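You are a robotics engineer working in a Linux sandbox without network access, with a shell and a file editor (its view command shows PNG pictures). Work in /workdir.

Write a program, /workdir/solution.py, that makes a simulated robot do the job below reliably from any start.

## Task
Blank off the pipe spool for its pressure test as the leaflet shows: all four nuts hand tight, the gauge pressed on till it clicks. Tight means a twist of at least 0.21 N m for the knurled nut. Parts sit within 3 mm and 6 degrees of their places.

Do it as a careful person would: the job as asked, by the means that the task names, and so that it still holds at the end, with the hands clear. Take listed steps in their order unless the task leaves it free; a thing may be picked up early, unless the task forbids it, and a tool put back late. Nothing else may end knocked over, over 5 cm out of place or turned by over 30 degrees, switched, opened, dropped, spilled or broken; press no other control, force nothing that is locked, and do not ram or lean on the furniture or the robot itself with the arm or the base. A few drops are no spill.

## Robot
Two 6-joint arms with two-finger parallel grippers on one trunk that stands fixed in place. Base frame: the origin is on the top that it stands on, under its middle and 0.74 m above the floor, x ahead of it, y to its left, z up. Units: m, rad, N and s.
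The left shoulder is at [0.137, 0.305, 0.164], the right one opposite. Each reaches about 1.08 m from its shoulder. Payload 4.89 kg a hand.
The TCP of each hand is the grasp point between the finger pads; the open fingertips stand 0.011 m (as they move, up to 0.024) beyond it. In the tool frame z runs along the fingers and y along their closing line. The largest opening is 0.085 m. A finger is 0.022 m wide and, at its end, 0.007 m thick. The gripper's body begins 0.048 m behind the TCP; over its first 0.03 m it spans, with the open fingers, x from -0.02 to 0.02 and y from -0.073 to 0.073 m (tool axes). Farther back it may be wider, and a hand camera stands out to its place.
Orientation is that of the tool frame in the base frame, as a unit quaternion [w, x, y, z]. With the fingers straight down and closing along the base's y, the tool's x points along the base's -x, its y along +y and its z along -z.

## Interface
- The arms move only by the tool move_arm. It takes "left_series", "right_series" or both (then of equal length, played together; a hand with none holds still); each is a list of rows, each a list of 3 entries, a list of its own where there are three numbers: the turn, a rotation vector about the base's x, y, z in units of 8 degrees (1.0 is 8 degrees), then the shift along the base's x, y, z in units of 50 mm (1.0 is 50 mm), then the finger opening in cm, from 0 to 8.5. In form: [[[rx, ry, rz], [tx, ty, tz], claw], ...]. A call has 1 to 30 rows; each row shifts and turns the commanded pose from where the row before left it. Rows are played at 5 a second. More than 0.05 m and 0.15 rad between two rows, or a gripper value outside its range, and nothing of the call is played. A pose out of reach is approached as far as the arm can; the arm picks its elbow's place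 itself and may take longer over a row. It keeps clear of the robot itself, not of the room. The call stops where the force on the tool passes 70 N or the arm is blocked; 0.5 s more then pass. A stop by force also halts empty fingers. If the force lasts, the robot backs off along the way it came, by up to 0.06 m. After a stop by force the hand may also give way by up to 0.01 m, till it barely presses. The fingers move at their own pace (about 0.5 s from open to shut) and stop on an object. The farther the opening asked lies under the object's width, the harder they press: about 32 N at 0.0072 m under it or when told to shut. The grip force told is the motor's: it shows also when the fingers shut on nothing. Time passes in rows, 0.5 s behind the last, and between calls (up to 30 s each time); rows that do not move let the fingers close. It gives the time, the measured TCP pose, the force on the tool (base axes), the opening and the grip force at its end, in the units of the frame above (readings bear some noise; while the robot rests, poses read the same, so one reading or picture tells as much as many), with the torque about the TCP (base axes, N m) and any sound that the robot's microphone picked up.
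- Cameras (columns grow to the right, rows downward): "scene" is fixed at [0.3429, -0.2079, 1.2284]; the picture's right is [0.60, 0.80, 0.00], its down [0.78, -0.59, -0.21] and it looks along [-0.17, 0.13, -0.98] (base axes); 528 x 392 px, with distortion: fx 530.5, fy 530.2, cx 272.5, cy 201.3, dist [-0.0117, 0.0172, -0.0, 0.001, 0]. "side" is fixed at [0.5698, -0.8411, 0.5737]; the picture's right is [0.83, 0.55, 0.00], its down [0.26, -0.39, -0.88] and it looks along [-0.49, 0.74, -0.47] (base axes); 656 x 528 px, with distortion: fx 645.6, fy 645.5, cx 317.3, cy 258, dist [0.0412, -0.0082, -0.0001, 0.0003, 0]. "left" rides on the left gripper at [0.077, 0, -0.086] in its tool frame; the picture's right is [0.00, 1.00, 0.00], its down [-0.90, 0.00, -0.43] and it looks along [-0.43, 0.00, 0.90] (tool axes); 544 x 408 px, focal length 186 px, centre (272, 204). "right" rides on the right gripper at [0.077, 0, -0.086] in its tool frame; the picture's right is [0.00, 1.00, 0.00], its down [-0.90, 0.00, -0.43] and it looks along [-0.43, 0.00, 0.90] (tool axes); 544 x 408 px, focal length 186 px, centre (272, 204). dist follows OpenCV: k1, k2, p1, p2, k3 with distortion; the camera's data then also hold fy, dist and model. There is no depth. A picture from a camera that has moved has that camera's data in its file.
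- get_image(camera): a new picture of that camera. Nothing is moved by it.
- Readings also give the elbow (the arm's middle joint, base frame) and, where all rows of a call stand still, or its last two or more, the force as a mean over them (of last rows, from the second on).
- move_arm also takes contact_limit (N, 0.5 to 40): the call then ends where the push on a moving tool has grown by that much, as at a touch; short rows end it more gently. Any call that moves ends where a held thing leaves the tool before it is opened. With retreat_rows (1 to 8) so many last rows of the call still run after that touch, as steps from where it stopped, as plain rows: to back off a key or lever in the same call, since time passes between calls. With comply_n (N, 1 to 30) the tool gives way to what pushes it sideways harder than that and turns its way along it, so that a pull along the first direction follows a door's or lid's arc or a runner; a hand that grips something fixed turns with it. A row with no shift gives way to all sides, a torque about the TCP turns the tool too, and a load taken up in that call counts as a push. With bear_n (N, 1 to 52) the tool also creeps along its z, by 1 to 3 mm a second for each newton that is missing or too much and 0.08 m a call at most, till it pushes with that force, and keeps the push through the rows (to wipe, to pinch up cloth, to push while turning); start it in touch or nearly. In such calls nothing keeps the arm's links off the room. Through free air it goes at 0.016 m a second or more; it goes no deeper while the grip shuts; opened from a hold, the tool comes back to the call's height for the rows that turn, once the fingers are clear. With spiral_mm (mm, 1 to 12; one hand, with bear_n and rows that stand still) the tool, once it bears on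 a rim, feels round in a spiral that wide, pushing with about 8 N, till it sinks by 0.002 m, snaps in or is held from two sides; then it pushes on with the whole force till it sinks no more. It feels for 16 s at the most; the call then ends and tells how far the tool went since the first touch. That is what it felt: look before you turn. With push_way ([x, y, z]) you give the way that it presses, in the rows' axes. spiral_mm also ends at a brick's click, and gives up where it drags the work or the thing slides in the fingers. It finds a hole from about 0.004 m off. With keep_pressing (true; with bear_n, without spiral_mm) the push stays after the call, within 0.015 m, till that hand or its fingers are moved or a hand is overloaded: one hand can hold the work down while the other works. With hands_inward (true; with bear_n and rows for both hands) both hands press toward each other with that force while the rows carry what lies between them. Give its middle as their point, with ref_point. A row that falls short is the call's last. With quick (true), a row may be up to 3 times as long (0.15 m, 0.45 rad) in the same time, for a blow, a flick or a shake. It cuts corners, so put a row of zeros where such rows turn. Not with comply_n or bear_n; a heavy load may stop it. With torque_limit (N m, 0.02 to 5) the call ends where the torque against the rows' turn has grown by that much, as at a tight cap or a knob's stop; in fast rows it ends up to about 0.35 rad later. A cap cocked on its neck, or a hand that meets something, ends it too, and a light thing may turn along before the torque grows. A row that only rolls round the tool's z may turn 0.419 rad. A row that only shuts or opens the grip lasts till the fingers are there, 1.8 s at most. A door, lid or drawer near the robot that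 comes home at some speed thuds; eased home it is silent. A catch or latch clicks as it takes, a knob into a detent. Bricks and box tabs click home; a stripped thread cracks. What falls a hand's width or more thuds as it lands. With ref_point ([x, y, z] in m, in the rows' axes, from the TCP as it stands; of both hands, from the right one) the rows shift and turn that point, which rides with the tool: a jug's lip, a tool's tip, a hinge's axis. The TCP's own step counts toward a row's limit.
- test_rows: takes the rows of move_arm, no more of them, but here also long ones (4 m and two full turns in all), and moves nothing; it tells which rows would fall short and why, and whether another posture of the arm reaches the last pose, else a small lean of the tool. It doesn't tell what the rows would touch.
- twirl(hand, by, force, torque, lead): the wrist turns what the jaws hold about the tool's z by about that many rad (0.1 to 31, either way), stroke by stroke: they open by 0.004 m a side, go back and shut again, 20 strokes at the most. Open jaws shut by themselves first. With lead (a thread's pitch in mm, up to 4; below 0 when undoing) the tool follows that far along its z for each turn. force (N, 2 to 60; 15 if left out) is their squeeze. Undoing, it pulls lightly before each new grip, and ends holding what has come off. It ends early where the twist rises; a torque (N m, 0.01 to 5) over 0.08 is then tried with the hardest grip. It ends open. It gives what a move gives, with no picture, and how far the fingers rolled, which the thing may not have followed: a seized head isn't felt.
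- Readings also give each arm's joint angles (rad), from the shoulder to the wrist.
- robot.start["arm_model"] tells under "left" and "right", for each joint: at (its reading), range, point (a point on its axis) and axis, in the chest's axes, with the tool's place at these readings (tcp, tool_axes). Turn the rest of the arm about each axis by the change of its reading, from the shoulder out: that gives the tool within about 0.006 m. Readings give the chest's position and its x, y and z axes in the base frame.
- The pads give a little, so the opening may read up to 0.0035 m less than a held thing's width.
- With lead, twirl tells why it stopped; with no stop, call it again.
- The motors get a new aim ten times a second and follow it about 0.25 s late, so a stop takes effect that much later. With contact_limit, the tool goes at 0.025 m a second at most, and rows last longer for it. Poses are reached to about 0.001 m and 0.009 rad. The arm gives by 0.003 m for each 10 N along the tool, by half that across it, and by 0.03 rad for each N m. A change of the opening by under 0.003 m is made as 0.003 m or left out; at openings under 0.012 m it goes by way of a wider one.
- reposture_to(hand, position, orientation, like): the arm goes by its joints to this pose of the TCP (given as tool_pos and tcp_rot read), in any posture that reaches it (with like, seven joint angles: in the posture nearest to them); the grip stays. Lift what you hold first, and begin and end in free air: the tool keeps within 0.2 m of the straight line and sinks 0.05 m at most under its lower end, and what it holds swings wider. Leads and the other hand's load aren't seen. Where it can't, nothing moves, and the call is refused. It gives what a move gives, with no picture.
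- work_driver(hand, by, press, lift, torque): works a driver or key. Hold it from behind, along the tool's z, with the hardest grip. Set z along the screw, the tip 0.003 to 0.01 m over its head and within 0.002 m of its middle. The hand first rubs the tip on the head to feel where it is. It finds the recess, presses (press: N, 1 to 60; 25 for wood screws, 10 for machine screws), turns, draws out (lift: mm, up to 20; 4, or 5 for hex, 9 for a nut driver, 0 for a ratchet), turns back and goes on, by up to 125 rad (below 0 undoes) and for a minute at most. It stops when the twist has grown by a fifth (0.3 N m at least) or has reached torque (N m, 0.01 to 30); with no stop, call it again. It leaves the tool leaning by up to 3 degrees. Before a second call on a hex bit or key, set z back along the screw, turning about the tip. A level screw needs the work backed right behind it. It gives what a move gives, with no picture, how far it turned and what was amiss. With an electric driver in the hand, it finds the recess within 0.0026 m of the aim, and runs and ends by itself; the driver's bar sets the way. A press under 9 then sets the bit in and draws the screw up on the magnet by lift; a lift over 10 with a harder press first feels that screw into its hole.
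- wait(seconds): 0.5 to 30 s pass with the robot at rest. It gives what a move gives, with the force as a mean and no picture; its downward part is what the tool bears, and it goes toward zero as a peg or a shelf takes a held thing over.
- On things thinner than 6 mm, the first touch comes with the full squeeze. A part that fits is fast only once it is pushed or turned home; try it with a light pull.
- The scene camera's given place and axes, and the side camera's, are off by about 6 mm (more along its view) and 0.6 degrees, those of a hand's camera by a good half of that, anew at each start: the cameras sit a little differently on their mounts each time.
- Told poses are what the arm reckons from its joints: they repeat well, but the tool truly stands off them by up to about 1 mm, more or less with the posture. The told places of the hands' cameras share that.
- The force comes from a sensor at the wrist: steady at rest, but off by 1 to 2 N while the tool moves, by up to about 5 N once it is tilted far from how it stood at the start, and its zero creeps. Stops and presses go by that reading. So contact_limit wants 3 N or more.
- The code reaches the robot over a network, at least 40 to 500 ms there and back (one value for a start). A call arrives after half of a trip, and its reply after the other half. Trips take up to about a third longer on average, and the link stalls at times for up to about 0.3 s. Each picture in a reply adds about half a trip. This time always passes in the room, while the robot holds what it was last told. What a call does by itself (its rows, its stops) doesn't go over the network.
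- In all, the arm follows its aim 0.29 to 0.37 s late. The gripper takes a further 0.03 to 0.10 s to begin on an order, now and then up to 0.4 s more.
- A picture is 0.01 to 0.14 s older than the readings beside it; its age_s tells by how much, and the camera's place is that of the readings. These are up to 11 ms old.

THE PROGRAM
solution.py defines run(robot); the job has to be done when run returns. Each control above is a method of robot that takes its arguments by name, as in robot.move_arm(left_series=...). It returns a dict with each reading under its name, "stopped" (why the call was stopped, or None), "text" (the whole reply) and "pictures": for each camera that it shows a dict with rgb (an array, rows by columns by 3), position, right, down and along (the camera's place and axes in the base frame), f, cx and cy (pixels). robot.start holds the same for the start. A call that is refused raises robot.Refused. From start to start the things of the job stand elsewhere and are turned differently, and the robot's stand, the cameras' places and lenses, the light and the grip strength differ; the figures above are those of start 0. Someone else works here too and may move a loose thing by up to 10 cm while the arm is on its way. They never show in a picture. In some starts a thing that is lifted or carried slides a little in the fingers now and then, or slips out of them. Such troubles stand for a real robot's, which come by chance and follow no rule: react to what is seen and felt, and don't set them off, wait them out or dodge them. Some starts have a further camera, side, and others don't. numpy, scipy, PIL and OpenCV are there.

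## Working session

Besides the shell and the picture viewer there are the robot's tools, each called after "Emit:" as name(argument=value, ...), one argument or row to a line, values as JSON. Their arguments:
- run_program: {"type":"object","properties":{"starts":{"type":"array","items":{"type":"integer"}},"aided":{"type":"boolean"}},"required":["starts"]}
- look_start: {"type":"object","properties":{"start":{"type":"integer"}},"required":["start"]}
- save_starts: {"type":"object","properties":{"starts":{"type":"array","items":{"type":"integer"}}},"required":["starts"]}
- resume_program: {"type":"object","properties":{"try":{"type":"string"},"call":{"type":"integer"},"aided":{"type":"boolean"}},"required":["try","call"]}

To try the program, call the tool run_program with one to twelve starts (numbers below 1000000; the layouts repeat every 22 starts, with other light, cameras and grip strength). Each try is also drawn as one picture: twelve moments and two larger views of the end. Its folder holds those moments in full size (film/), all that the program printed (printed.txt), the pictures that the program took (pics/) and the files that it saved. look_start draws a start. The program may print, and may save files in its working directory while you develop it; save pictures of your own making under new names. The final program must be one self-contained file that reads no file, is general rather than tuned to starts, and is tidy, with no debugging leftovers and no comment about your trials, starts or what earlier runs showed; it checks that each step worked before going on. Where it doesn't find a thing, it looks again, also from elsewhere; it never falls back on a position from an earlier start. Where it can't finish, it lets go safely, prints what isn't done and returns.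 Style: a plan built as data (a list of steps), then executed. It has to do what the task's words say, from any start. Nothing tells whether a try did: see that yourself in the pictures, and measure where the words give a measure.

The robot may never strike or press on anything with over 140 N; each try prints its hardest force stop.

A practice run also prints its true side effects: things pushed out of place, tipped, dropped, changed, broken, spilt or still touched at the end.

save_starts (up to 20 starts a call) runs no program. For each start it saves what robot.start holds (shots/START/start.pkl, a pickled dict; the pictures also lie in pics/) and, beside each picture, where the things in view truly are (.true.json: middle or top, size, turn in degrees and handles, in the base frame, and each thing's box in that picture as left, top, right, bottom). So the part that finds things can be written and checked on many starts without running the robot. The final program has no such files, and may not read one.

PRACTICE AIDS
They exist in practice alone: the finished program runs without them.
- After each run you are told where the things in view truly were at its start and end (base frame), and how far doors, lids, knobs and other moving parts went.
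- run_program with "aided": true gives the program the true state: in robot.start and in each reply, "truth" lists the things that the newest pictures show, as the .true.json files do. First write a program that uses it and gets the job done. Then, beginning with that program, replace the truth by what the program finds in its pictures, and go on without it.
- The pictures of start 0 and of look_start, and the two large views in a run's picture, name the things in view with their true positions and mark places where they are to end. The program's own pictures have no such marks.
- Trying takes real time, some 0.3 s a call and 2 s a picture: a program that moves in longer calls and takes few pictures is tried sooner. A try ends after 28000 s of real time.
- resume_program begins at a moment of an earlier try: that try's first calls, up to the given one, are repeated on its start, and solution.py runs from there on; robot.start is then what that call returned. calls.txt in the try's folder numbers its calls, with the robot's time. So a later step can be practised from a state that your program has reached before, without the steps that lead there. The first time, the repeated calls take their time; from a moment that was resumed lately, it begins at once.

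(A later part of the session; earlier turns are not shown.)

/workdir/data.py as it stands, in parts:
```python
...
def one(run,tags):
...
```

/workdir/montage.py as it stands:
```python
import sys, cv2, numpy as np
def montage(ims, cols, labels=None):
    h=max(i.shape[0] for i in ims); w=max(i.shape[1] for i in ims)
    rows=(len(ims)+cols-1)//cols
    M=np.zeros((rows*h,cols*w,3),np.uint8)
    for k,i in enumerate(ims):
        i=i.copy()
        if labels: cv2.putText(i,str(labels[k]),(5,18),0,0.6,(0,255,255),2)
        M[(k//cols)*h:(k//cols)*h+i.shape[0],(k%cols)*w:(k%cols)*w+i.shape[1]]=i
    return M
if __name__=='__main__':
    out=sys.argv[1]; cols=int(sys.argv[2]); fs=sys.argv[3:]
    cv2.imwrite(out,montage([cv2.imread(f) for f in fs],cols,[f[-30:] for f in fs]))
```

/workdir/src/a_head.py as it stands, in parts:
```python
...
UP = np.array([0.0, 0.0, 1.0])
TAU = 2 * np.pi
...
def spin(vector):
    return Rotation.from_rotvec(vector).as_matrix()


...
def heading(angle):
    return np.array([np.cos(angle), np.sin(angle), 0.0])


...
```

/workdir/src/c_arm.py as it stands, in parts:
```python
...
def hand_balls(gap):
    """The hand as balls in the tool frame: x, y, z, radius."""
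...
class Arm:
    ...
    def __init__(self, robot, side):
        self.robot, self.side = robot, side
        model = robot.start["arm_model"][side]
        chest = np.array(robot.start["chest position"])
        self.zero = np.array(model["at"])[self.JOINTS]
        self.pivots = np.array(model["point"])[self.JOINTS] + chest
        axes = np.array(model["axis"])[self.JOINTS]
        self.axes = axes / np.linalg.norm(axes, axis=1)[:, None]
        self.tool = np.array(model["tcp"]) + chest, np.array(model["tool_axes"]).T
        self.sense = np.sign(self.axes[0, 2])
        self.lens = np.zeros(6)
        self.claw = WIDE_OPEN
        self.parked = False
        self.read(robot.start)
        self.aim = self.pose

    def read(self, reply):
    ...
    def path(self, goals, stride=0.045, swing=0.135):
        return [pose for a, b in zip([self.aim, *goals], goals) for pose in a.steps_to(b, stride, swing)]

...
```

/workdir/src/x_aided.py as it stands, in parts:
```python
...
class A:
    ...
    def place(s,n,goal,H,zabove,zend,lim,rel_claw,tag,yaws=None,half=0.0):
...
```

View /workdir/v/a.png

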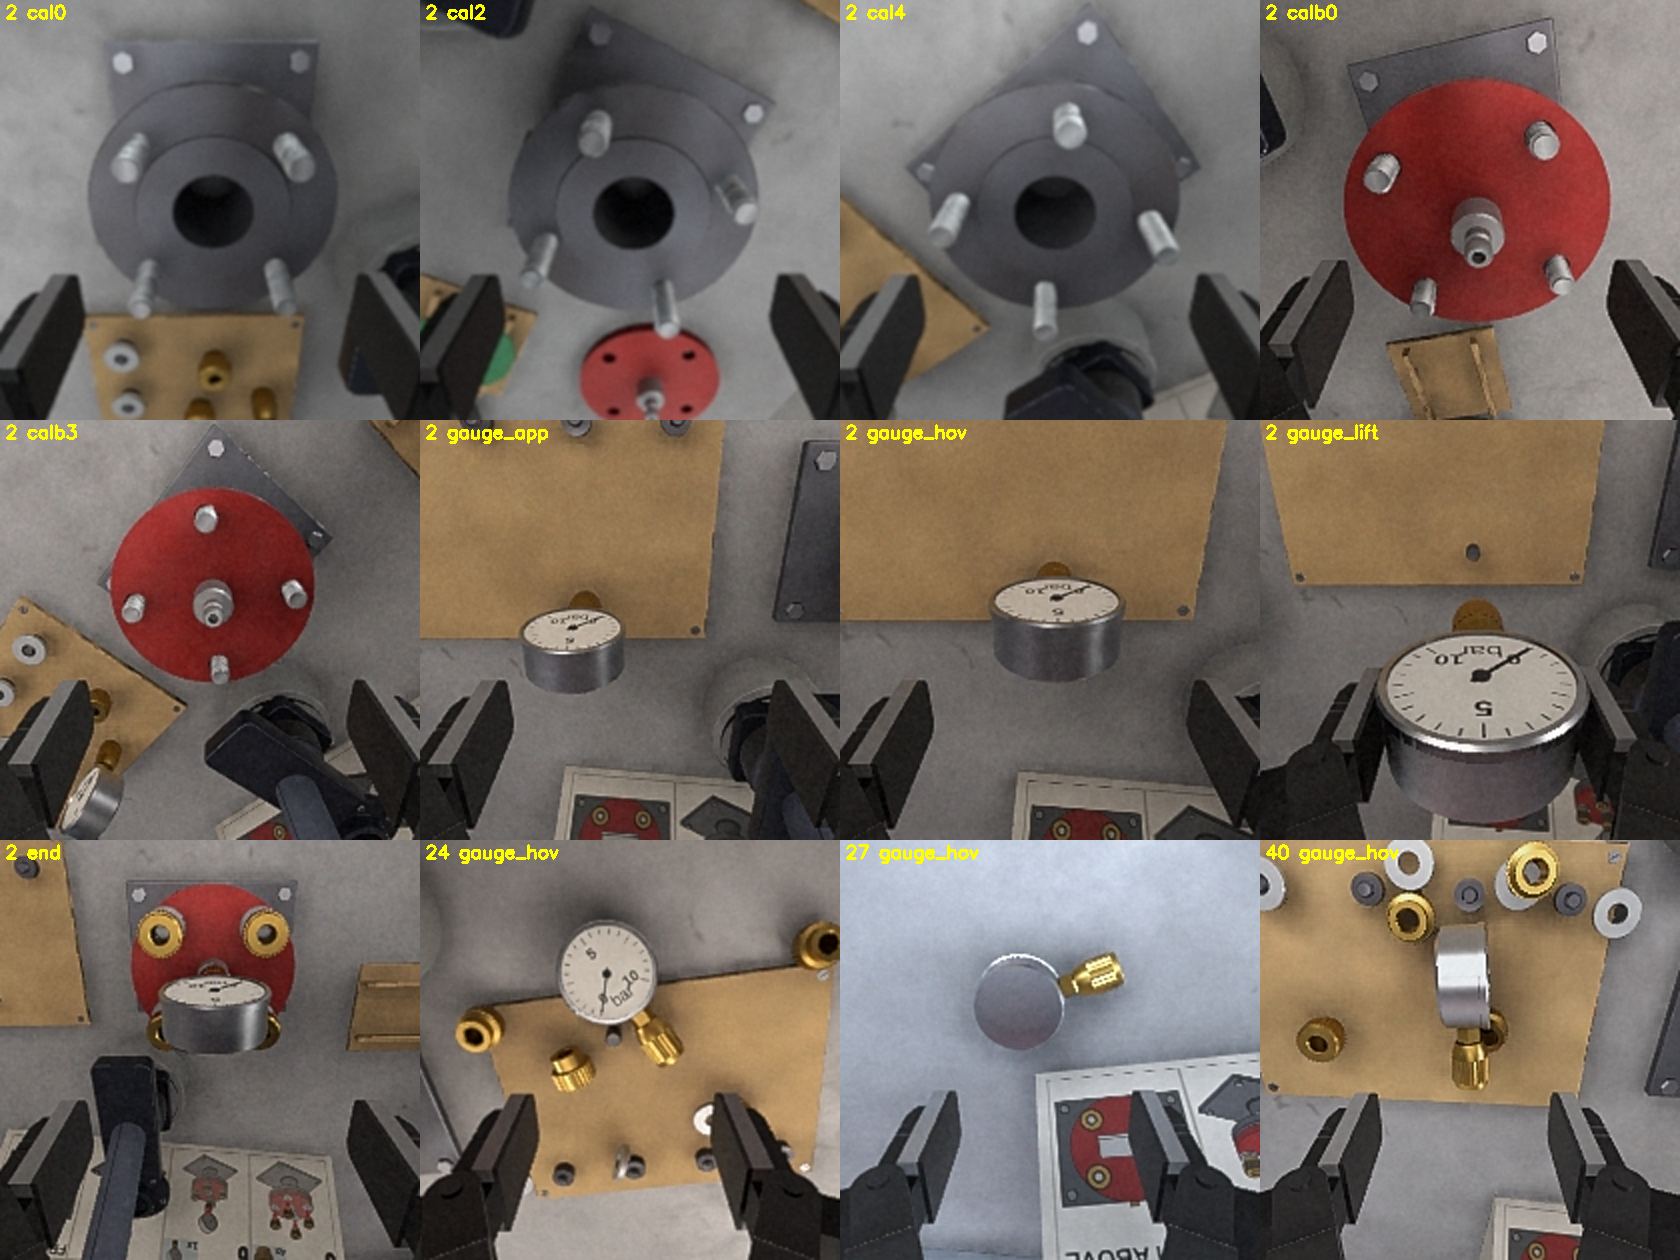

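```bash
cd /workdir && cat > src/b_shapes.py <<'E'

# ---------------------------------------------------------------- the parts

GREY, BRASS, RED, GREEN, BLACK, WHITE = range(6)
BOLT_CIRCLE = [0.05 * heading(angle) for angle in np.radians([45, 225, 135, 315])]


@dataclass
class Tube:
    """A ring or a rod from low to high along its axis; with inner == outer, a hole."""
    low: float
    high: float
    outer: float
    inner: float = 0.0
    tint: int = GREY
    foot: tuple = (0.0, 0.0, 0.0)
    level: bool = False             # its axis is the part's x, not its z

    @property
    def axes(self):
        return np.eye(3)[[1, 2, 0]] if self.level else np.eye(3)

    def ring(self, radius, along, spacing):
        """Points round the axis, and their tangents."""
        count = int(np.clip(TAU * radius / spacing, 12, 48))
        turn = np.arange(count)[:, None] * TAU / count
        first, second, axis = self.axes
        return (self.foot + along * axis + radius * (np.cos(turn) * first + np.sin(turn) * second),
                np.cos(turn) * second - np.sin(turn) * first)


class Shape:
    """A part as a set of tubes; its origin is the middle of its foot, its axis z."""

    def __init__(self, name, middle, tubes, spacing=0.003):
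        self.name, self.middle, self.tubes, self.spacing = name, middle, tubes, spacing
        rims = [tube.ring(radius, along, spacing) for tube in tubes for along in {tube.low, tube.high}
                for radius in {tube.outer, tube.inner} if radius]
        self.rims = [np.concatenate(column) for column in zip(*rims)]
        solid = [tube for tube in tubes if tube.inner < tube.outer]
        skins = [(tube.ring(radius, along, 2 * spacing)[0], tube.tint) for tube in solid
                 for radius, along in {((tube.outer + tube.inner) / 2, tube.low),
                                       ((tube.outer + tube.inner) / 2, tube.high),
                                       (tube.outer, (tube.low + tube.high) / 2)}]
        self.skin = np.concatenate([points for points, _ in skins])
        self.tints = np.concatenate([np.full(len(points), tint) for points, tint in skins])
        self.axes = np.array([tube.axes for tube in solid])
        self.feet = np.array([tube.foot for tube in solid])
        self.sizes = np.array([(t.low, t.high, t.outer, t.inner) for t in solid]) + [2e-4, -2e-4, -2e-4, 2e-4]

    def outline(self, eye):
        """Points and tangents of all rims and flanks as seen from this place."""
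        points, tangents = [self.rims[0]], [self.rims[1]]
        for tube in self.tubes:
            first, second, axis = tube.axes
            a, b = first @ (eye - tube.foot), second @ (eye - tube.foot)
            along = np.arange(tube.low + self.spacing / 2, tube.high - 0.001, self.spacing)[:, None]
            if np.hypot(a, b) > tube.outer > tube.inner:
                for turn in np.arctan2(b, a) + np.array([-1, 1]) * np.arccos(tube.outer / np.hypot(a, b)):
                    points.append(tube.foot + along * axis + tube.outer * (np.cos(turn) * first + np.sin(turn) * second))
                    tangents.append(np.tile(axis, (len(along), 1)))
        return np.concatenate(points), np.concatenate(tangents)

    def hides(self, points, eye):
        """Which of the points lie behind a tube."""
        start = np.einsum("tij,ptj->ipt", self.axes, points[:, None] - self.feet)
        way = np.einsum("tij,tj->it", self.axes, eye - self.feet)[:, None] - start + 1e-9
        low, high, outer, inner = self.sizes.T
        a, b, c = (way[:2] ** 2).sum(0), (way[:2] * start[:2]).sum(0), (start[:2] ** 2).sum(0)
        root = np.sqrt(np.maximum(b * b - a * (c - outer ** 2), 0))
        ends = (low - start[2]) / way[2], (high - start[2]) / way[2]
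        enter = np.maximum(np.maximum(np.minimum(*ends), (-b - root) / a), 0)
        leave = np.minimum(np.minimum(np.maximum(*ends), (-b + root) / a), 1)
        widest = np.maximum(*(a * t * t + 2 * b * t + c for t in (enter, leave)))
        return ((enter < leave) & (low < high) & ((widest > inner ** 2) | (inner < 0.001))).any(axis=1)


SPOOL = Shape("spool", 0.081, [
    Tube(0.06, 0.081, 0.040, 0.0213), Tube(0.066, 0.079, 0.065, 0.03),
    *(Tube(0.079, 0.115, 0.005, foot=stud) for stud in BOLT_CIRCLE)])
GASKET = Shape("gasket", 0.0015, [Tube(0.0, 0.003, 0.043, 0.0245, GREEN)])
COVER = Shape("cover", 0.021, [
    Tube(0.0, 0.012, 0.065, tint=RED), Tube(0.012, 0.030, 0.012), Tube(0.030, 0.046, 0.006, 0.003),
    *(Tube(0.012, 0.012, 0.0065, 0.0065, foot=hole) for hole in BOLT_CIRCLE)])
WASHER = Shape("washer", 0.0025, [Tube(0.0, 0.005, 0.015, 0.0065)])
NUT = Shape("nut", 0.017, [Tube(0.0, 0.010, 0.0095, 0.006, BRASS), Tube(0.010, 0.024, 0.015, 0.006, BRASS)])
GAUGE = Shape("gauge", 0.071, [
    Tube(-0.014, 0.014, 0.0315, foot=(0, 0, 0.071), level=True),
    Tube(0.0, 0.028, 0.011, tint=BRASS), Tube(0.028, 0.042, 0.006, tint=BRASS)])
PEG = Shape("peg", 0.008, [Tube(0.0, 0.010, 0.009), Tube(0.010, 0.016, 0.004)])


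@dataclass(eq=False)
class Thing:
    """A part at a pose, and how well the pictures bear that out."""
    shape: Shape
    pos: np.ndarray
    rot: np.ndarray = field(default_factory=lambda: np.eye(3))
    score: float = 0.0

    @property
    def axis(self):
        return self.rot[:, 2]

    @property
    def middle(self):
        return self.pos + self.shape.middle * self.axis

    @property
    def tilt(self):
        return float(np.arccos(np.clip(self.axis[2], -1, 1)))

    @property
    def yaw(self):
        return float(np.arctan2(self.rot[1, 0], self.rot[0, 0]))

    def world(self, points):
        return self.pos + points @ self.rot.T

    def local(self, points):
        return (points - self.pos) @ self.rot

    def moved(self, shift, turn=(0.0, 0.0, 0.0)):
        """Shifted, and turned about its middle."""
        rot = spin(turn) @ self.rot
        return replace(self, pos=self.middle + shift - self.shape.middle * rot[:, 2], rot=rot)
E
cat > src/b_vision.py <<'E'


# ---------------------------------------------------------------- seeing

HAND_ROW = 305          # below this row of a picture there is only the hand
EDGE_FLOOR = 0.05       # weaker edges fade out
LENS_SPREAD = np.array([0.004] * 3 + [0.008] * 3)


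def ramp(value, low, high):
    return np.clip((value - low) / (high - low), 0, 1)


def sample(image, pixels, zoom=1):
    """The image at these pixels; zero outside it."""
    grid = ((pixels + 0.5) * zoom - 0.5).astype(np.float32)
    values = cv2.remap(image, grid.reshape(-1, *grid.shape[-2:]), None, cv2.INTER_LINEAR)
    return values.reshape(*pixels.shape[:-1], -1)


class View:
    """A hand camera's picture, as maps of edges and of colours."""

    def __init__(self, picture, lens, hand):
        self.told_eye = np.array(picture["position"], float)
        self.told_axes = np.array([picture[name] for name in ("right", "down", "along")], float)
        self.focal, self.centre = picture["f"], np.array([picture["cx"], picture["cy"]])
        self.correct(lens)
        rgb = np.asarray(picture["rgb"][:HAND_ROW], np.float32) + 4
        self.edges, self.ridges = self.edge_maps(rgb)
        self.colours = self.colour_maps(rgb)
        self.hand = np.full(rgb.shape[:2], 9.0, np.float32)
        for *centre, radius in sorted(hand, key=lambda ball: -self.depth(ball[:3])):
            depth = self.depth(np.array(centre))
            if depth > 0.045:
                cv2.circle(self.hand, self.project(np.array(centre)).round().astype(int),
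                           int(self.focal * radius / depth) + 2, float(depth), -1)

    def correct(self, lens):
        """Allow for the camera sitting shifted and turned on its mount."""
        self.eye = self.told_eye + lens[:3] @ self.told_axes
        self.axes = spin(lens[3:]) @ self.told_axes

    @staticmethod
    def edge_maps(rgb):
        """Edge energy by doubled direction: as it is, and relative to the strongest edge near by."""
        fine = cv2.resize(np.sqrt(rgb / np.median(rgb)), None, fx=2, fy=2, interpolation=cv2.INTER_CUBIC)
        fine = cv2.GaussianBlur(fine, (0, 0), 1.0)
        dx, dy = (cv2.Sobel(fine, -1, *order, scale=0.25) for order in ((1, 0), (0, 1)))
        xx, yy, xy = (np.einsum("ijk,ijk->ij", a, b) for a, b in ((dx, dx), (dy, dy), (dx, dy)))
        edges = np.dstack([xx - yy, 2 * xy])
        return edges, edges / (cv2.dilate(xx + yy, np.ones((5, 5))) + EDGE_FLOOR ** 2)[..., None]

    @staticmethod
    def colour_maps(rgb):
        """How well each pixel fits each tint, with the grey bench as the measure."""
        pixels = rgb[::4, ::4].reshape(-1, 3)
        plain = pixels[(pixels.min(1) > 0.7 * pixels.max(1)) & (pixels.sum(1) > np.median(pixels.sum(1)))]
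        balanced = cv2.GaussianBlur(rgb, (0, 0), 0.7) / np.median(plain if len(plain) > 99 else pixels, axis=0)
        r, g, b = np.moveaxis(balanced, 2, 0)
        top, least = np.maximum(np.maximum(r, g), b), np.minimum(np.minimum(r, g), b)
        grey = ramp(least / top, 0.6, 0.8)
        return [grey, ramp(b / r, 0.6, 0.35) * ramp(g / r, 0.42, 0.55) * ramp(g / r, 1.05, 0.95),
                ramp(np.maximum(g, b) / r, 0.7, 0.5), ramp(g / np.maximum(r, b), 1.05, 1.2),
                ramp(top, 0.45, 0.25), grey * ramp(least, 0.6, 0.9)]

    def depth(self, points):
        return (points - self.eye) @ self.axes[2]

    def project(self, points):
        local = (points - self.eye) @ self.axes.T
        return self.centre + self.focal * local[..., :2] / np.maximum(local[..., 2:], 0.01)

    def shows(self, points, others=()):
        """Which points are in the picture and neither behind the hand nor behind these things."""
        free = sample(self.hand, self.project(points))[..., 0] > self.depth(points)
        for other in others:
            free &= ~other.shape.hides(other.local(points), other.local(self.eye))
        return free

    def outline(self, thing, others=()):
        """The thing's visible outline: points in its own frame, their pixels and normals."""
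        points, tangents = thing.shape.outline(thing.local(self.eye))
        keep = ~thing.shape.hides(points, thing.local(self.eye))
        for other in others:
            keep &= ~other.shape.hides(other.local(thing.world(points)), other.local(self.eye))
        points, tangents = points[keep], tangents[keep]
        pixels = self.project(thing.world(points))
        along = self.project(thing.world(points + 1e-4 * tangents)) - pixels
        return points, pixels, along[:, ::-1] * [1, -1] / (np.linalg.norm(along, axis=1)[:, None] + 1e-12)

    def rate(self, thing, shifts, others=()):
        """For each shift of the thing: how well edges and colours fit, and the share that is in view."""
        points, _, normals = self.outline(thing, others)
        points = thing.world(points) + shifts[:, None]
        free = self.shows(points)
        fits = (sample(self.ridges, self.project(points), 2) * doubled(normals)).sum(-1)
        edge = (fits * free).sum(1) / np.maximum(free.sum(1), 1)
        skin = thing.world(thing.shape.skin)
        bare = ~thing.shape.hides(thing.shape.skin, thing.local(self.eye))
        for other in others:
            bare &= ~other.shape.hides(other.local(skin), other.local(self.eye))
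        match, count = np.zeros(len(shifts)), np.full(len(shifts), 1e-9)
        for tint in set(thing.shape.tints[bare]):
            points = skin[bare & (thing.shape.tints == tint)] + shifts[:, None]
            clear = self.shows(points)
            match += (sample(self.colours[tint], self.project(points))[..., 0] * clear).sum(1)
            count += clear.sum(1)
        return edge, match / count, free.mean(1)

    def match(self, thing, reach, others=()):
        """Outline points with the nearest good edge of each: points, pixels, normals, weights."""
        points, pixels, normals = self.outline(thing, others)
        steps = np.arange(-reach - 0.5, reach + 0.6, 0.5)
        energy = (sample(self.edges, pixels[:, None] + steps[:, None] * normals[:, None], 2)
                  * doubled(normals)[:, None]).sum(-1)
        strength = np.sqrt(np.maximum(energy, 0))
        before, here, after = strength[:, :-2], strength[:, 1:-1], strength[:, 2:]
        worth = (here > before) * (here >= after) * here / (here + EDGE_FLOOR)
        best = np.arange(len(points)), (worth * np.exp(-(steps[1:-1] / reach) ** 2)).argmax(1)
        bend = np.minimum(before[best] - 2 * here[best] + after[best], -1e-9)
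        offsets = steps[1:-1][best[1]] + np.clip(0.25 * (before[best] - after[best]) / bend, -0.3, 0.3)
        weights = worth[best] ** 2 * self.shows(thing.world(points))
        return points, pixels + offsets[:, None] * normals, normals, weights


def doubled(normals):
    x, y = normals.T
    return np.stack([x * x - y * y, 2 * x * y], axis=1)


def misses(view, thing, match):
    points, pixels, normals, _ = match
    return ((view.project(thing.world(points)) - pixels) * normals).sum(1)


def descend(residuals, weights, guess, reach):
    """A few robust Gauss-Newton steps; each unknown is counted in units of its likely size."""
    for _ in range(3):
        miss = residuals(guess)
        slope = np.array([(residuals(guess + step) - miss) / 1e-3 for step in 1e-3 * np.eye(len(guess))])
        pull = slope * weights / (1 + (miss / (0.25 * reach)) ** 2)
        guess = guess - np.linalg.solve(pull @ slope.T + np.eye(len(guess)), pull @ miss + guess)
    return guess


def fit(thing, views, freedom, reaches=(3.0, 2.0, 1.5, 1.5), others=()):
    """Lay the thing's outline on the edges.  Each row of freedom is a likely shift and turn."""
    def posed(amounts):
        change = amounts @ freedom
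        return thing.moved(change[:3], change[3:])

    guess = np.zeros(len(freedom))
    for reach in reaches:
        matches = [view.match(posed(guess), reach, others) for view in views]
        guess = descend(lambda amounts: np.concatenate([misses(view, trial, match) for trial in [posed(amounts)]
                                                        for view, match in zip(views, matches)]),
                        np.concatenate([match[3] for match in matches]), guess, reach)
    return posed(guess)
E
cat > lab.py <<'E'
import sys; sys.path.insert(0,'/workdir')
exec(''.join(open('/workdir/src/'+f).read() for f in ('a_head.py','b_shapes.py','b_vision.py','c_arm.py')))
from data import *
from montage import montage
import pickle, time
DROPS=['018_start%d'%s for s in (22,23,24,25,27,29,31,33,35,36,40,42)]
def mkview(l,lens=np.zeros(6)):
    b=hand_balls(l['gap']); b[:,:3]=l['pos']+b[:,:3]@l['rot'].T
    v=View(l['cam'],lens,b); v.l=l; return v
def spool_of(run):
    s=int(run.split('start')[1])%22
    return np.array((.1,-.08,0) if s in (0,7,16,19) else (.15,-.08,0) if s in (2,3,4,6,14) else (.15,.08,0))
def draw(v,things,z=4,half=None,others=(),col=(0,255,0)):
    im=cv2.resize(v.l['cam']['rgb'][:,:,::-1],None,fx=z,fy=z,interpolation=cv2.INTER_CUBIC)
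    for t in things:
        p,px,n=v.outline(t,others); ok=v.shows(t.world(p))
        for u,o in zip(px,ok): cv2.circle(im,tuple(int(round(((a+.5)*z-.5)*4)) for a in u),4,col if o else (255,0,0),-1,cv2.LINE_AA,2)
    if half:
        c=v.project(things[0].middle); im=cv2.getRectSubPix(im,(2*half*z,2*half*z),tuple(float(round((a+.5)*z)) +.5 for a in c))
    return im
def save(ims,cols,labels=None,out='v/a.png'): cv2.imwrite('/workdir/'+out,montage(ims,cols,labels))
def free(*s): return np.diag(s)[np.array(s)>0]
np.set_printoptions(precision=2,suppress=True,linewidth=200)
E
cat > e.py <<'E'
from lab import *
ims=[]
for run in ('017_start2','017_start9','017_start16'):
  for l in one(run,['cal0','cal1','cal2','cal4']):
    t0=time.time(); v=mkview(l); t1=time.time()
    t=Thing(SPOOL,spool_of(run)); g=np.arange(-.012,.0121,.001); sh=np.array([(x,y,0) for x in g for y in g])
    e,c,f=v.rate(t,sh); t2=time.time(); t=t.moved(sh[e.argmax()])
    t=fit(t,[v],free(.003,.003,.004,.01,.01,.02)); t3=time.time()
    print(run,l['tag'],(t.pos-spool_of(run))*1000,e.max(),np.median(e),np.array(v.rate(t,np.zeros((1,3)))).ravel(),np.array([t1-t0,t2-t1,t3-t2]))
    ims.append(draw(v,[t],3,70))
save(ims,4)
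E
python e.py
```

```text
017_start2 cal0 [-1.29 -0.46  1.15] 0.36618602125926025 0.0433521075452361 [0.38 1.   1.  ] [0.05 0.03 0.01]
017_start2 cal1 [ 0.23  1.55 -1.25] 0.36137276950255887 0.030773261027454545 [0.4 1.  1. ] [0.04 0.03 0.01]
017_start2 cal2 [2.02 0.43 0.29] 0.33325274287976736 0.03628058219282938 [0.36 1.   1.  ] [0.03 0.03 0.01]
017_start2 cal4 [-1.37 -1.05 -0.53] 0.35670999188912583 0.033750587357919526 [0.37 1.   1.  ] [0.03 0.03 0.01]
017_start9 cal0 [-2.01 -0.97 -2.01] 0.31289239475836833 0.03131644122882533 [0.36 1.   1.  ] [0.03 0.03 0.01]
017_start9 cal1 [ 0.5  -0.94 -3.48] 0.34686610543088686 0.03832976847730816 [0.38 1.   1.  ] [0.03 0.03 0.01]
017_start9 cal2 [ 0.12 -0.54 -1.  ] 0.33472058962667106 0.046958260154995615 [0.36 1.   1.  ] [0.02 0.03 0.01]
017_start9 cal4 [-1.69  0.62 -1.77] 0.3103673350255406 0.037676124032934945 [0.37 1.   1.  ] [0.03 0.03 0.01]
017_start16 cal0 [-1.98 -0.8  -1.69] 0.2934475377687258 0.027838863132704426 [0.34 1.   1.  ] [0.03 0.03 0.01]
017_start16 cal1 [-2.07  2.14 -2.32] 0.3534547907386773 0.023231809406185314 [0.39 1.   1.  ] [0.03 0.03 0.01]
017_start16 cal2 [ 0.47  3.88 -1.54] 0.3116334280391816 0.028521193978090907 [0.37 1.   1.  ] [0.03 0.03 0.01]
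017_start16 cal4 [ 0.64 -2.12 -1.3 ] 0.3170180758813759 0.025550372426222975 [0.35 1.   1.  ] [0.03 0.03 0.01]
```

View /workdir/v/a.png

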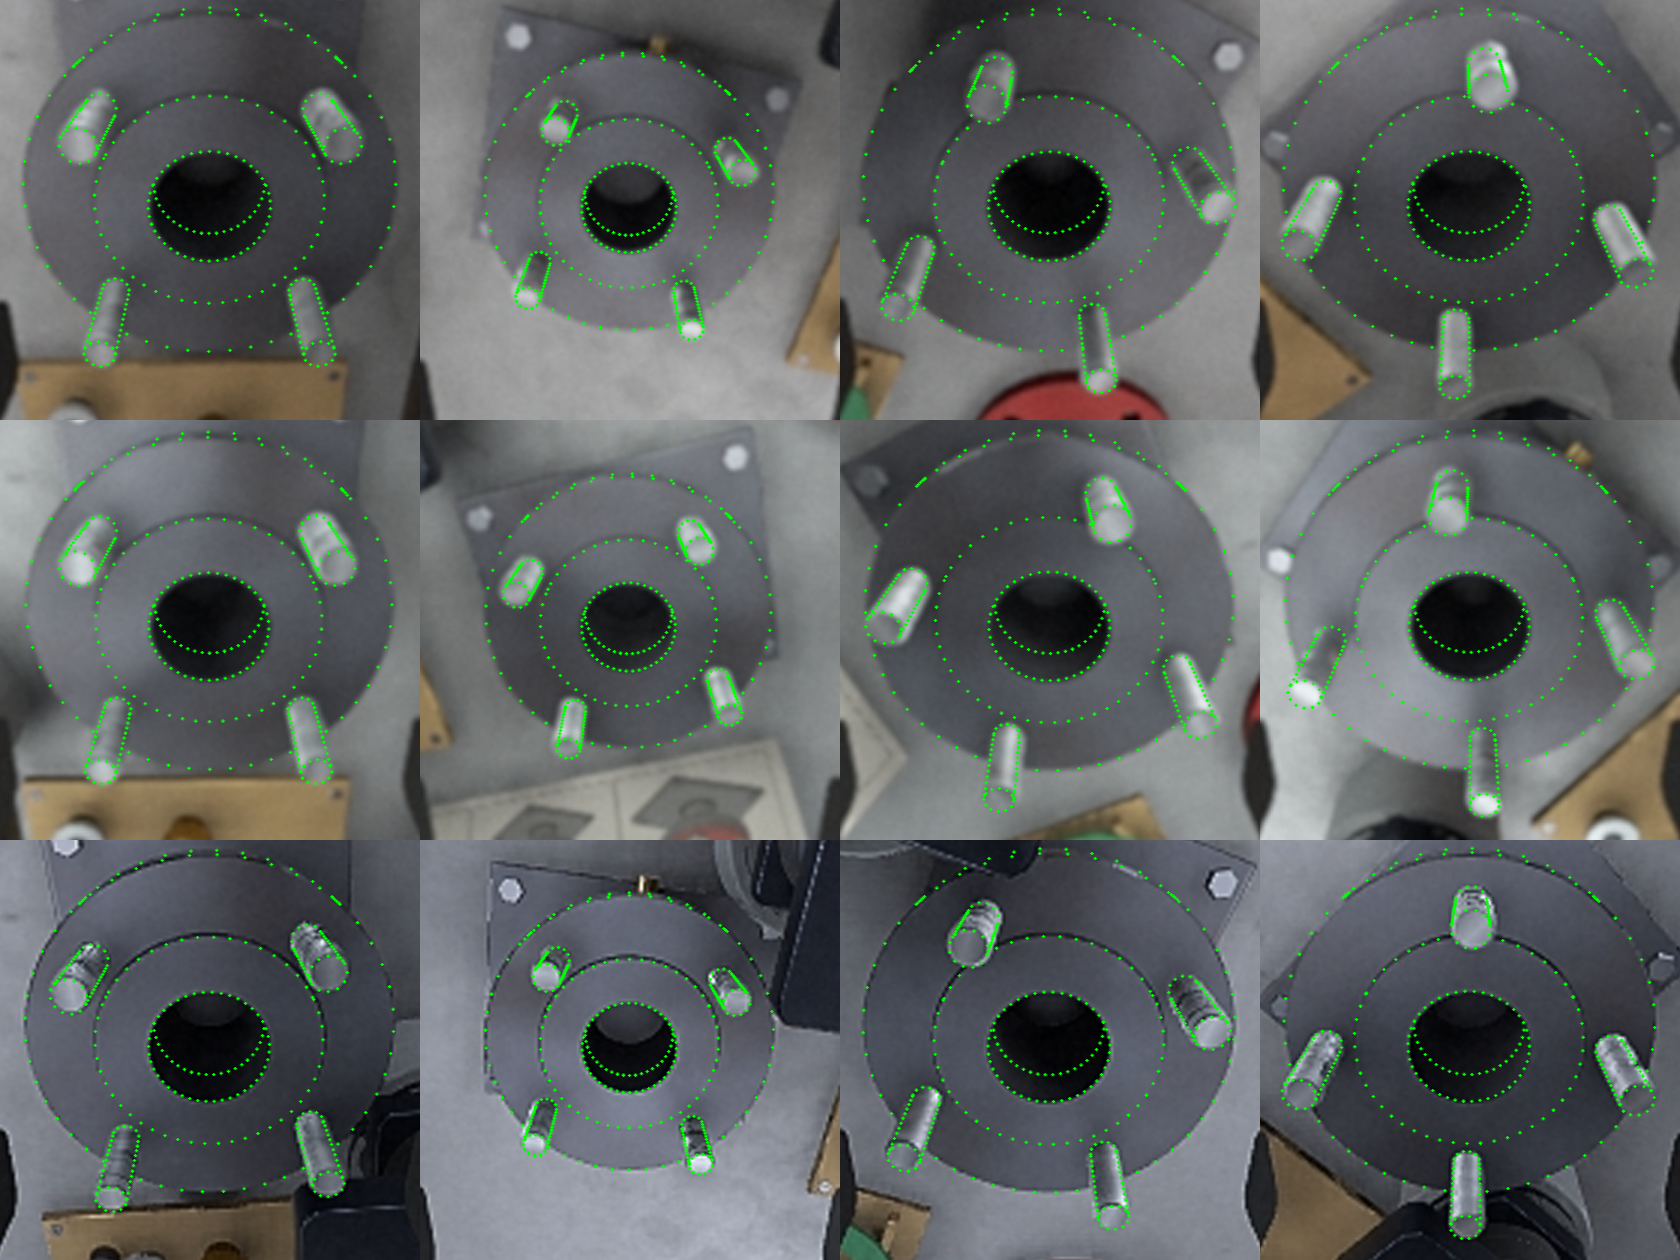

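```bash
cd /workdir && python - <<'E'
s=open('src/b_shapes.py').read()
s=s.replace('''    Tube(0.06, 0.081, 0.040, 0.0213), Tube(0.066, 0.079, 0.065, 0.03),
''','''    Tube(0.081, 0.081, 0.0213, tint=BLACK), Tube(0.079, 0.081, 0.040), Tube(0.066, 0.079, 0.065),
''')
open('src/b_shapes.py','w').write(s)
E
cat >> src/b_vision.py <<'E'


def nudged(thing, view, span=0.012):
    """The thing where this one picture shows it, if that is near by."""
    shifts = lattice((-span, -span), (span, span), 0.001)
    return fit(thing.moved(shifts[view.rate(thing, shifts)[0].argmax()]), [view], ANY_WAY)


def lattice(low, high, step):
    xs, ys = (np.arange(a, b + step / 2, step) for a, b in zip(low, high))
    return np.array([(x, y, 0.0) for x in xs for y in ys])


def freedom(*sizes):
    """Likely shifts along, and turns about, the base's axes."""
    return np.diag(sizes)[np.array(sizes) > 0]


ANY_WAY = freedom(0.003, 0.003, 0.004, 0.01, 0.01, 0.03)


def calibrate(spool, views):
    """From several views of the spool: how the camera sits on its mount, and the spool's place."""
    def posed(amounts):
        for view in views:
            view.correct(amounts[:6] * LENS_SPREAD)
        return spool.moved(np.append(0.01 * amounts[6:8], 0.0), UP * 0.05 * amounts[8])

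    guess = np.zeros(9)
    start = posed(guess)
    seen = [nudged(start, view) for view in views]
    for reach in (3.0, 2.0, 1.5, 1.2):
        matches = [view.match(thing, min(reach, 1.5)) for view, thing in zip(views, seen)]
        guess = descend(lambda amounts: np.concatenate([misses(view, trial, match) for trial in [posed(amounts)]
                                                        for view, match in zip(views, matches)]),
                        np.concatenate([match[3] for match in matches]), guess, reach ** 2)
        seen = [posed(guess)] * len(views)
    return guess[:6] * LENS_SPREAD, seen[0]
E
cat > cal.py <<'E'
from lab import *
COVERED=Shape("spool",0.096,[Tube(0.084,0.096,0.065,tint=RED),Tube(0.096,0.114,0.012),Tube(0.114,0.130,0.006,0.003),*(Tube(0.096,0.115,0.005,foot=s) for s in BOLT_CIRCLE)])
STUDS=Shape("spool",0.096,[*(Tube(0.096,0.115,0.005,foot=s) for s in BOLT_CIRCLE)])
LENS={}
for run in RUNS+DROPS:
  for tag in ('cal','calb'):
    L=one(run,lambda t:t[:-1]==tag or t==('over0' if tag=='cal' else 'over1'))
    if len(L)<3: continue
    V=[mkview(l) for l in L]
    sh=COVERED if tag=='calb' and run in RUNS else SPOOL
    lens,t=calibrate(Thing(sh,spool_of(run)+[.003,-.002,0]),V)
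    LENS[run,L[0]['side']]=lens
    per=np.array([fit(t,[v],free(.003,.003,0,0,0,0)).pos-t.pos for v in V])
    print(run,tag,L[0]['side'][0],lens*1000,'|',(t.pos-spool_of(run))[:2]*1000,'%.2f'%np.degrees(t.yaw),'per',np.abs(per).max(1)*1000,np.array([v.rate(t,np.zeros((1,3)))[0][0] for v in V]).min().round(2))
pickle.dump(LENS,open('lens.pkl','wb'))
E
time python cal.py
```

```text
014_start0 cal l [ 1.96  1.47 -5.6  -1.61  2.26  8.03] | [ 1.02 -0.68] 0.32 per [0.19 0.03 0.21 0.04 0.3  0.24] 0.33
014_start0 calb r [ 1.72 -1.55 -7.12  1.24 -1.69  2.16] | [0.34 1.01] -0.29 per [0.03 0.13 0.05 0.07 0.08 0.15] 0.36
016_start1 cal r [ 2.39 -3.38 -0.24  1.53  3.35 -2.76] | [-0.5   0.56] -0.65 per [0.16 0.03 0.29 0.16 0.33 0.24] 0.34
016_start1 calb l [-0.28  1.82 -8.43  3.82  5.2  -2.3 ] | [0.36 0.34] -0.52 per [0.21 0.18 0.07 0.1  0.15 0.22] 0.41
016_start3 cal l [-0.29 -1.74 -8.01  4.91 -4.43  4.63] | [-0.36  0.09] 0.11 per [0.37 0.15 0.04 0.13 0.12 0.38] 0.36
016_start3 calb r [ 1.86 -1.57 -1.09 -1.73 -4.14  2.57] | [ 0.21 -0.01] 0.14 per [0.06 0.09 0.19 0.12 0.18 0.19] 0.45
016_start10 cal r [  4.86  -2.98 -11.64   4.95   6.8   -1.16] | [-0.69 -0.24] -0.32 per [0.15 0.23 0.27 0.21 0.34 0.39] 0.32
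016_start10 calb l [ 2.24 -0.38  6.37  3.49 -2.92 -1.7 ] | [0.44 0.32] -0.76 per [0.04 0.09 0.29 0.21 0.09 0.17] 0.41
016_start14 cal l [ 1.06  0.83 -1.94  4.46 -1.8   2.72] | [0.48 0.1 ] 0.47 per [0.38 0.29 0.18 0.16 0.05 0.32] 0.33
016_start14 calb r [-3.92 -1.65 -1.85  1.65 -0.27 -2.53] | [-0.2   0.06] -0.08 per [0.22 0.22 0.31 0.02 0.22 0.13] 0.42
016_start17 cal r [-1.04 -1.76 -0.78  3.76  0.18 -3.23] | [-0.72 -0.55] -0.61 per [0.11 0.17 0.12 0.19 0.19 0.11] 0.37
016_start17 calb l [-0.8  -2.15 -1.41  1.76 -0.14 -4.42] | [-0.39  0.02] -0.47 per [0.08 0.01 0.38 0.33 0.13 0.15] 0.43
017_start2 cal l [-2.19 -1.29  0.36  5.82 -2.87 -1.41] | [0.44 0.03] 0.71 per [0.62 0.03 0.14 0.11 0.31 0.2 ] 0.34
017_start2 calb r [-3.49  3.33 -2.23  1.71 -4.51 -1.  ] | [0.73 0.8 ] 0.23 per [0.05 0.26 0.18 0.17 0.07 0.04] 0.43
017_start4 cal l [-1.33 -1.93  0.52 -0.56 -3.91  0.29] | [0.08 0.37] 0.04 per [0.21 0.1  0.22 0.33 0.21 0.21] 0.36
017_start4 calb r [-1.25  1.37  2.51  2.27 -2.3   1.76] | [-0.42 -0.64] 0.04 per [0.09 0.26 0.18 0.11 0.07 0.04] 0.42
017_start5 cal r [ 4.77 -2.79 -3.87  3.57  9.73 -1.03] | [-0.7  -0.48] 0.31 per [0.22 0.1  0.28 0.28 0.29 0.07] 0.31
017_start5 calb l [-1.29 -4.88  2.5   1.65 -0.58 -2.31] | [-0.01  0.25] -3.05 per [0.2  0.08 0.05 0.14 0.15 0.16] 0.12
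017_start6 cal l [ 1.13  1.45  1.64 -3.29 -3.37 -2.77] | [ 0.93 -0.45] -0.28 per [0.19 0.14 0.07 0.12 0.2  0.17] 0.35
017_start6 calb r [-2.32  3.59 -3.04  3.82 -1.71  1.28] | [ 0.88 -1.11] 0.36 per [0.02 0.23 0.14 0.23 0.06 0.09] 0.42
017_start7 cal l [ 0.56  1.74  5.18 11.22 -1.34 -6.93] | [ 0.43 -0.05] -0.04 per [0.18 0.08 0.15 0.09 0.41 0.09] 0.33
017_start7 calb r [-0.76 -2.03 -2.08 -1.6   2.52  0.76] | [0.08 0.53] -0.44 per [0.12 0.02 0.2  0.14 0.38 0.11] 0.43
017_start8 cal r [-0.64  3.23 -7.17 -2.86  1.95 -0.39] | [-0.43  0.08] -0.03 per [0.11 0.29 0.1  0.06 0.06 0.16] 0.35
017_start8 calb l [ 0.2  -0.66 -2.21 -4.37 -0.65 -5.2 ] | [-0.76  0.66] -0.18 per [0.34 0.23 0.84 0.24 0.3  0.38] 0.41
017_start9 cal r [ 2.88 -1.07 -2.61  5.59  8.78 -3.18] | [-0.83 -0.22] 0.06 per [0.23 0.09 0.59 0.37 0.28 0.27] 0.33
017_start9 calb l [ 2.97  0.63  1.39  2.63 -3.35 -3.64] | [0.9  0.59] -0.74 per [0.13 0.06 0.44 0.23 0.22 0.15] 0.43
017_start11 cal r [-0.25  1.33  4.98  5.34  5.42 -5.91] | [-0.29  0.  ] -0.15 per [0.22 0.14 0.1  0.15 0.18 0.15] 0.35
017_start11 calb l [-2.74  2.36 -3.49 -3.08 -1.92 -2.55] | [0.14 0.91] -0.25 per [0.03 0.11 0.18 0.1  0.05 0.21] 0.43
017_start12 cal r [-0.1  -2.99  2.48  4.25  5.72 -1.44] | [-0.6 -0.3] -0.37 per [0.35 0.06 0.14 0.06 0.07 0.03] 0.36
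017_start12 calb l [-1.36  5.18 -2.29  3.64 -2.05  1.98] | [-0.13 -0.92] -0.14 per [0.14 0.4  0.05 0.08 0.2  0.06] 0.4
017_start15 cal r [ 3.56 -0.24 -2.57  6.44 12.05  0.93] | [-0.41 -0.35] -0.22 per [0.15 0.12 0.16 0.24 0.23 0.21] 0.36
017_start15 calb l [  0.69   5.03   1.33  -0.15  -1.51 -11.51] | [0.47 0.12] -0.87 per [0.18 0.13 0.17 0.1  0.16 0.16] 0.41
017_start16 cal l [-0.9   2.61 -0.86  0.93  1.47  2.47] | [0.06 1.06] 0.27 per [0.16 0.1  0.06 0.09 0.1  0.24] 0.34
017_start16 calb r [ 1.11 -4.16 -1.69 -5.78 -0.95  1.24] | [-0.6  -0.42] 0.05 per [0.05 0.22 0.16 0.   0.07 0.08] 0.4
017_start19 cal l [-1.77  2.81 -3.43  7.02  3.72 -4.36] | [0.68 0.72] 0.06 per [0.2  0.28 0.19 0.16 0.41 0.31] 0.33
017_start19 calb r [-3.87  0.28 -3.05 -5.51 -2.33  0.07] | [0.12 0.37] 0.24 per [0.11 0.11 0.12 0.23 0.25 0.17] 0.45
018_start22 cal l [-2.97 -3.51 -4.49  3.21 -4.28 -5.35] | [-0.21 -0.38] -0.11 per [0.3  0.17 0.09 0.2  0.16 0.08] 0.36
018_start22 calb r [ 1.63  2.96 -2.92  1.9   1.37 -3.6 ] | [ 0.4  -0.36] -0.30 per [0.07 0.52 0.04 0.27 0.31 0.19] 0.33
018_start23 cal r [ 1.26 -2.84  5.23  3.79 -0.45  1.31] | [ 0.42 -0.51] 0.32 per [0.23 0.08 0.2  0.09 0.15 0.06] 0.35
018_start23 calb l [ 1.32 -2.28 -2.49 -0.64  2.71 -3.21] | [0.05 0.05] 0.45 per [0.28 0.07 0.31 0.22 0.14 0.04] 0.34
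018_start24 cal l [-0.03 -0.33 -2.9   0.86 -2.44 -0.43] | [-0.71 -0.68] -0.04 per [0.27 0.13 0.13 0.06 0.1  0.43] 0.35
018_start24 calb r [ 2.42  0.42 -2.22  9.   -1.4  -7.21] | [ 0.51 -0.82] -0.05 per [0.41 0.21 0.1  0.25 0.39 0.34] 0.32
018_start25 cal l [-0.13 -1.28 -0.31  4.36 -2.83  0.79] | [0.76 0.44] 0.07 per [0.16 0.21 0.1  0.17 0.31 0.32] 0.35
018_start25 calb r [ 2.3   0.97 -3.53  2.59  6.82 -0.21] | [0.47 0.5 ] -0.08 per [0.11 0.14 0.1  0.31 0.44 0.33] 0.31
018_start27 cal r [ 5.4  -5.1  -6.79  0.09  5.51 -3.06] | [0.68 0.49] -0.06 per [0.28 0.2  0.15 0.07 0.18 0.07] 0.34
018_start27 calb l [ 2.8   1.22 -5.59  2.87 -1.81 -3.4 ] | [-0.22 -0.32] 0.07 per [0.15 0.26 0.07 0.21 0.12 0.16] 0.33
018_start29 cal l [-0.92  1.04 -3.71 -1.53 -3.13 -1.91] | [0.25 0.08] 0.28 per [0.13 0.11 0.33 0.16 0.24 0.35] 0.34
018_start29 calb r [ 1.29  0.25  4.31  3.29 -2.74 -4.78] | [1.04 0.18] -0.43 per [0.27 0.21 0.1  0.08 0.49 0.25] 0.34
018_start31 cal r [ 3.38 -1.16 -0.91  1.16  5.95 -4.63] | [-1.08 -0.49] -0.60 per [0.22 0.06 0.21 0.19 0.18 0.1 ] 0.31
018_start31 calb l [ 1.56 -2.72 -2.4   3.64  2.45 -2.34] | [-0.64  0.33] 0.59 per [0.16 0.11 0.3  0.46 0.34 0.26] 0.32
018_start33 cal r [ 3.41 -0.69 -5.71  1.45  8.46  0.91] | [-0.65 -0.25] 0.12 per [0.26 0.34 0.15 0.22 0.31 0.2 ] 0.34
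018_start33 calb l [ 0.56 -0.73 -5.15  7.16  4.88 -4.21] | [ 0.02 -0.35] -0.31 per [0.32 0.09 0.2  0.32 0.13 0.1 ] 0.37
018_start35 cal r [ 4.18  0.55 -6.2   3.89  2.88 -4.72] | [ 0.29 -0.24] -0.39 per [0.31 0.19 0.45 0.09 0.15 0.07] 0.34
018_start35 calb l [-2.22  2.04  0.16  4.36  2.97 -2.68] | [-0.29  0.02] 0.06 per [0.16 0.06 0.19 0.2  0.18 0.02] 0.36
018_start36 cal l [ 4.4   2.37 -1.68  1.52 -3.11  1.21] | [ 0.2  -1.21] 0.39 per [0.27 0.1  0.03 0.07 0.13 0.28] 0.36
018_start36 calb r [ 1.46 -3.24  1.32  8.8  -3.24  4.59] | [ 0.72 -0.41] 0.44 per [0.14 0.11 0.14 0.13 0.19 0.16] 0.33
018_start40 cal r [ 5.67 -2.62 -8.12  3.86  3.08 -6.02] | [-0.37  0.05] -0.01 per [0.3  0.19 0.05 0.19 0.11 0.04] 0.35
018_start40 calb l [ 2.78  0.87 -6.25  2.41  1.48 -3.58] | [-0.23 -0.14] 0.14 per [0.21 0.21 0.39 0.3  0.05 0.12] 0.33
018_start42 cal r [-0.07 -2.59 -4.47  7.19  5.84 -6.17] | [-0.32  0.49] -0.26 per [0.23 0.1  0.35 0.16 0.13 0.09] 0.35
018_start42 calb l [-3.3   1.91  6.66  4.45 -2.04 -8.51] | [0.34 0.24] -0.27 per [0.14 0.17 0.1  0.3  0.16 0.14] 0.35
real	0m42.281s
user	0m41.402s
sys	0m0.995s
```

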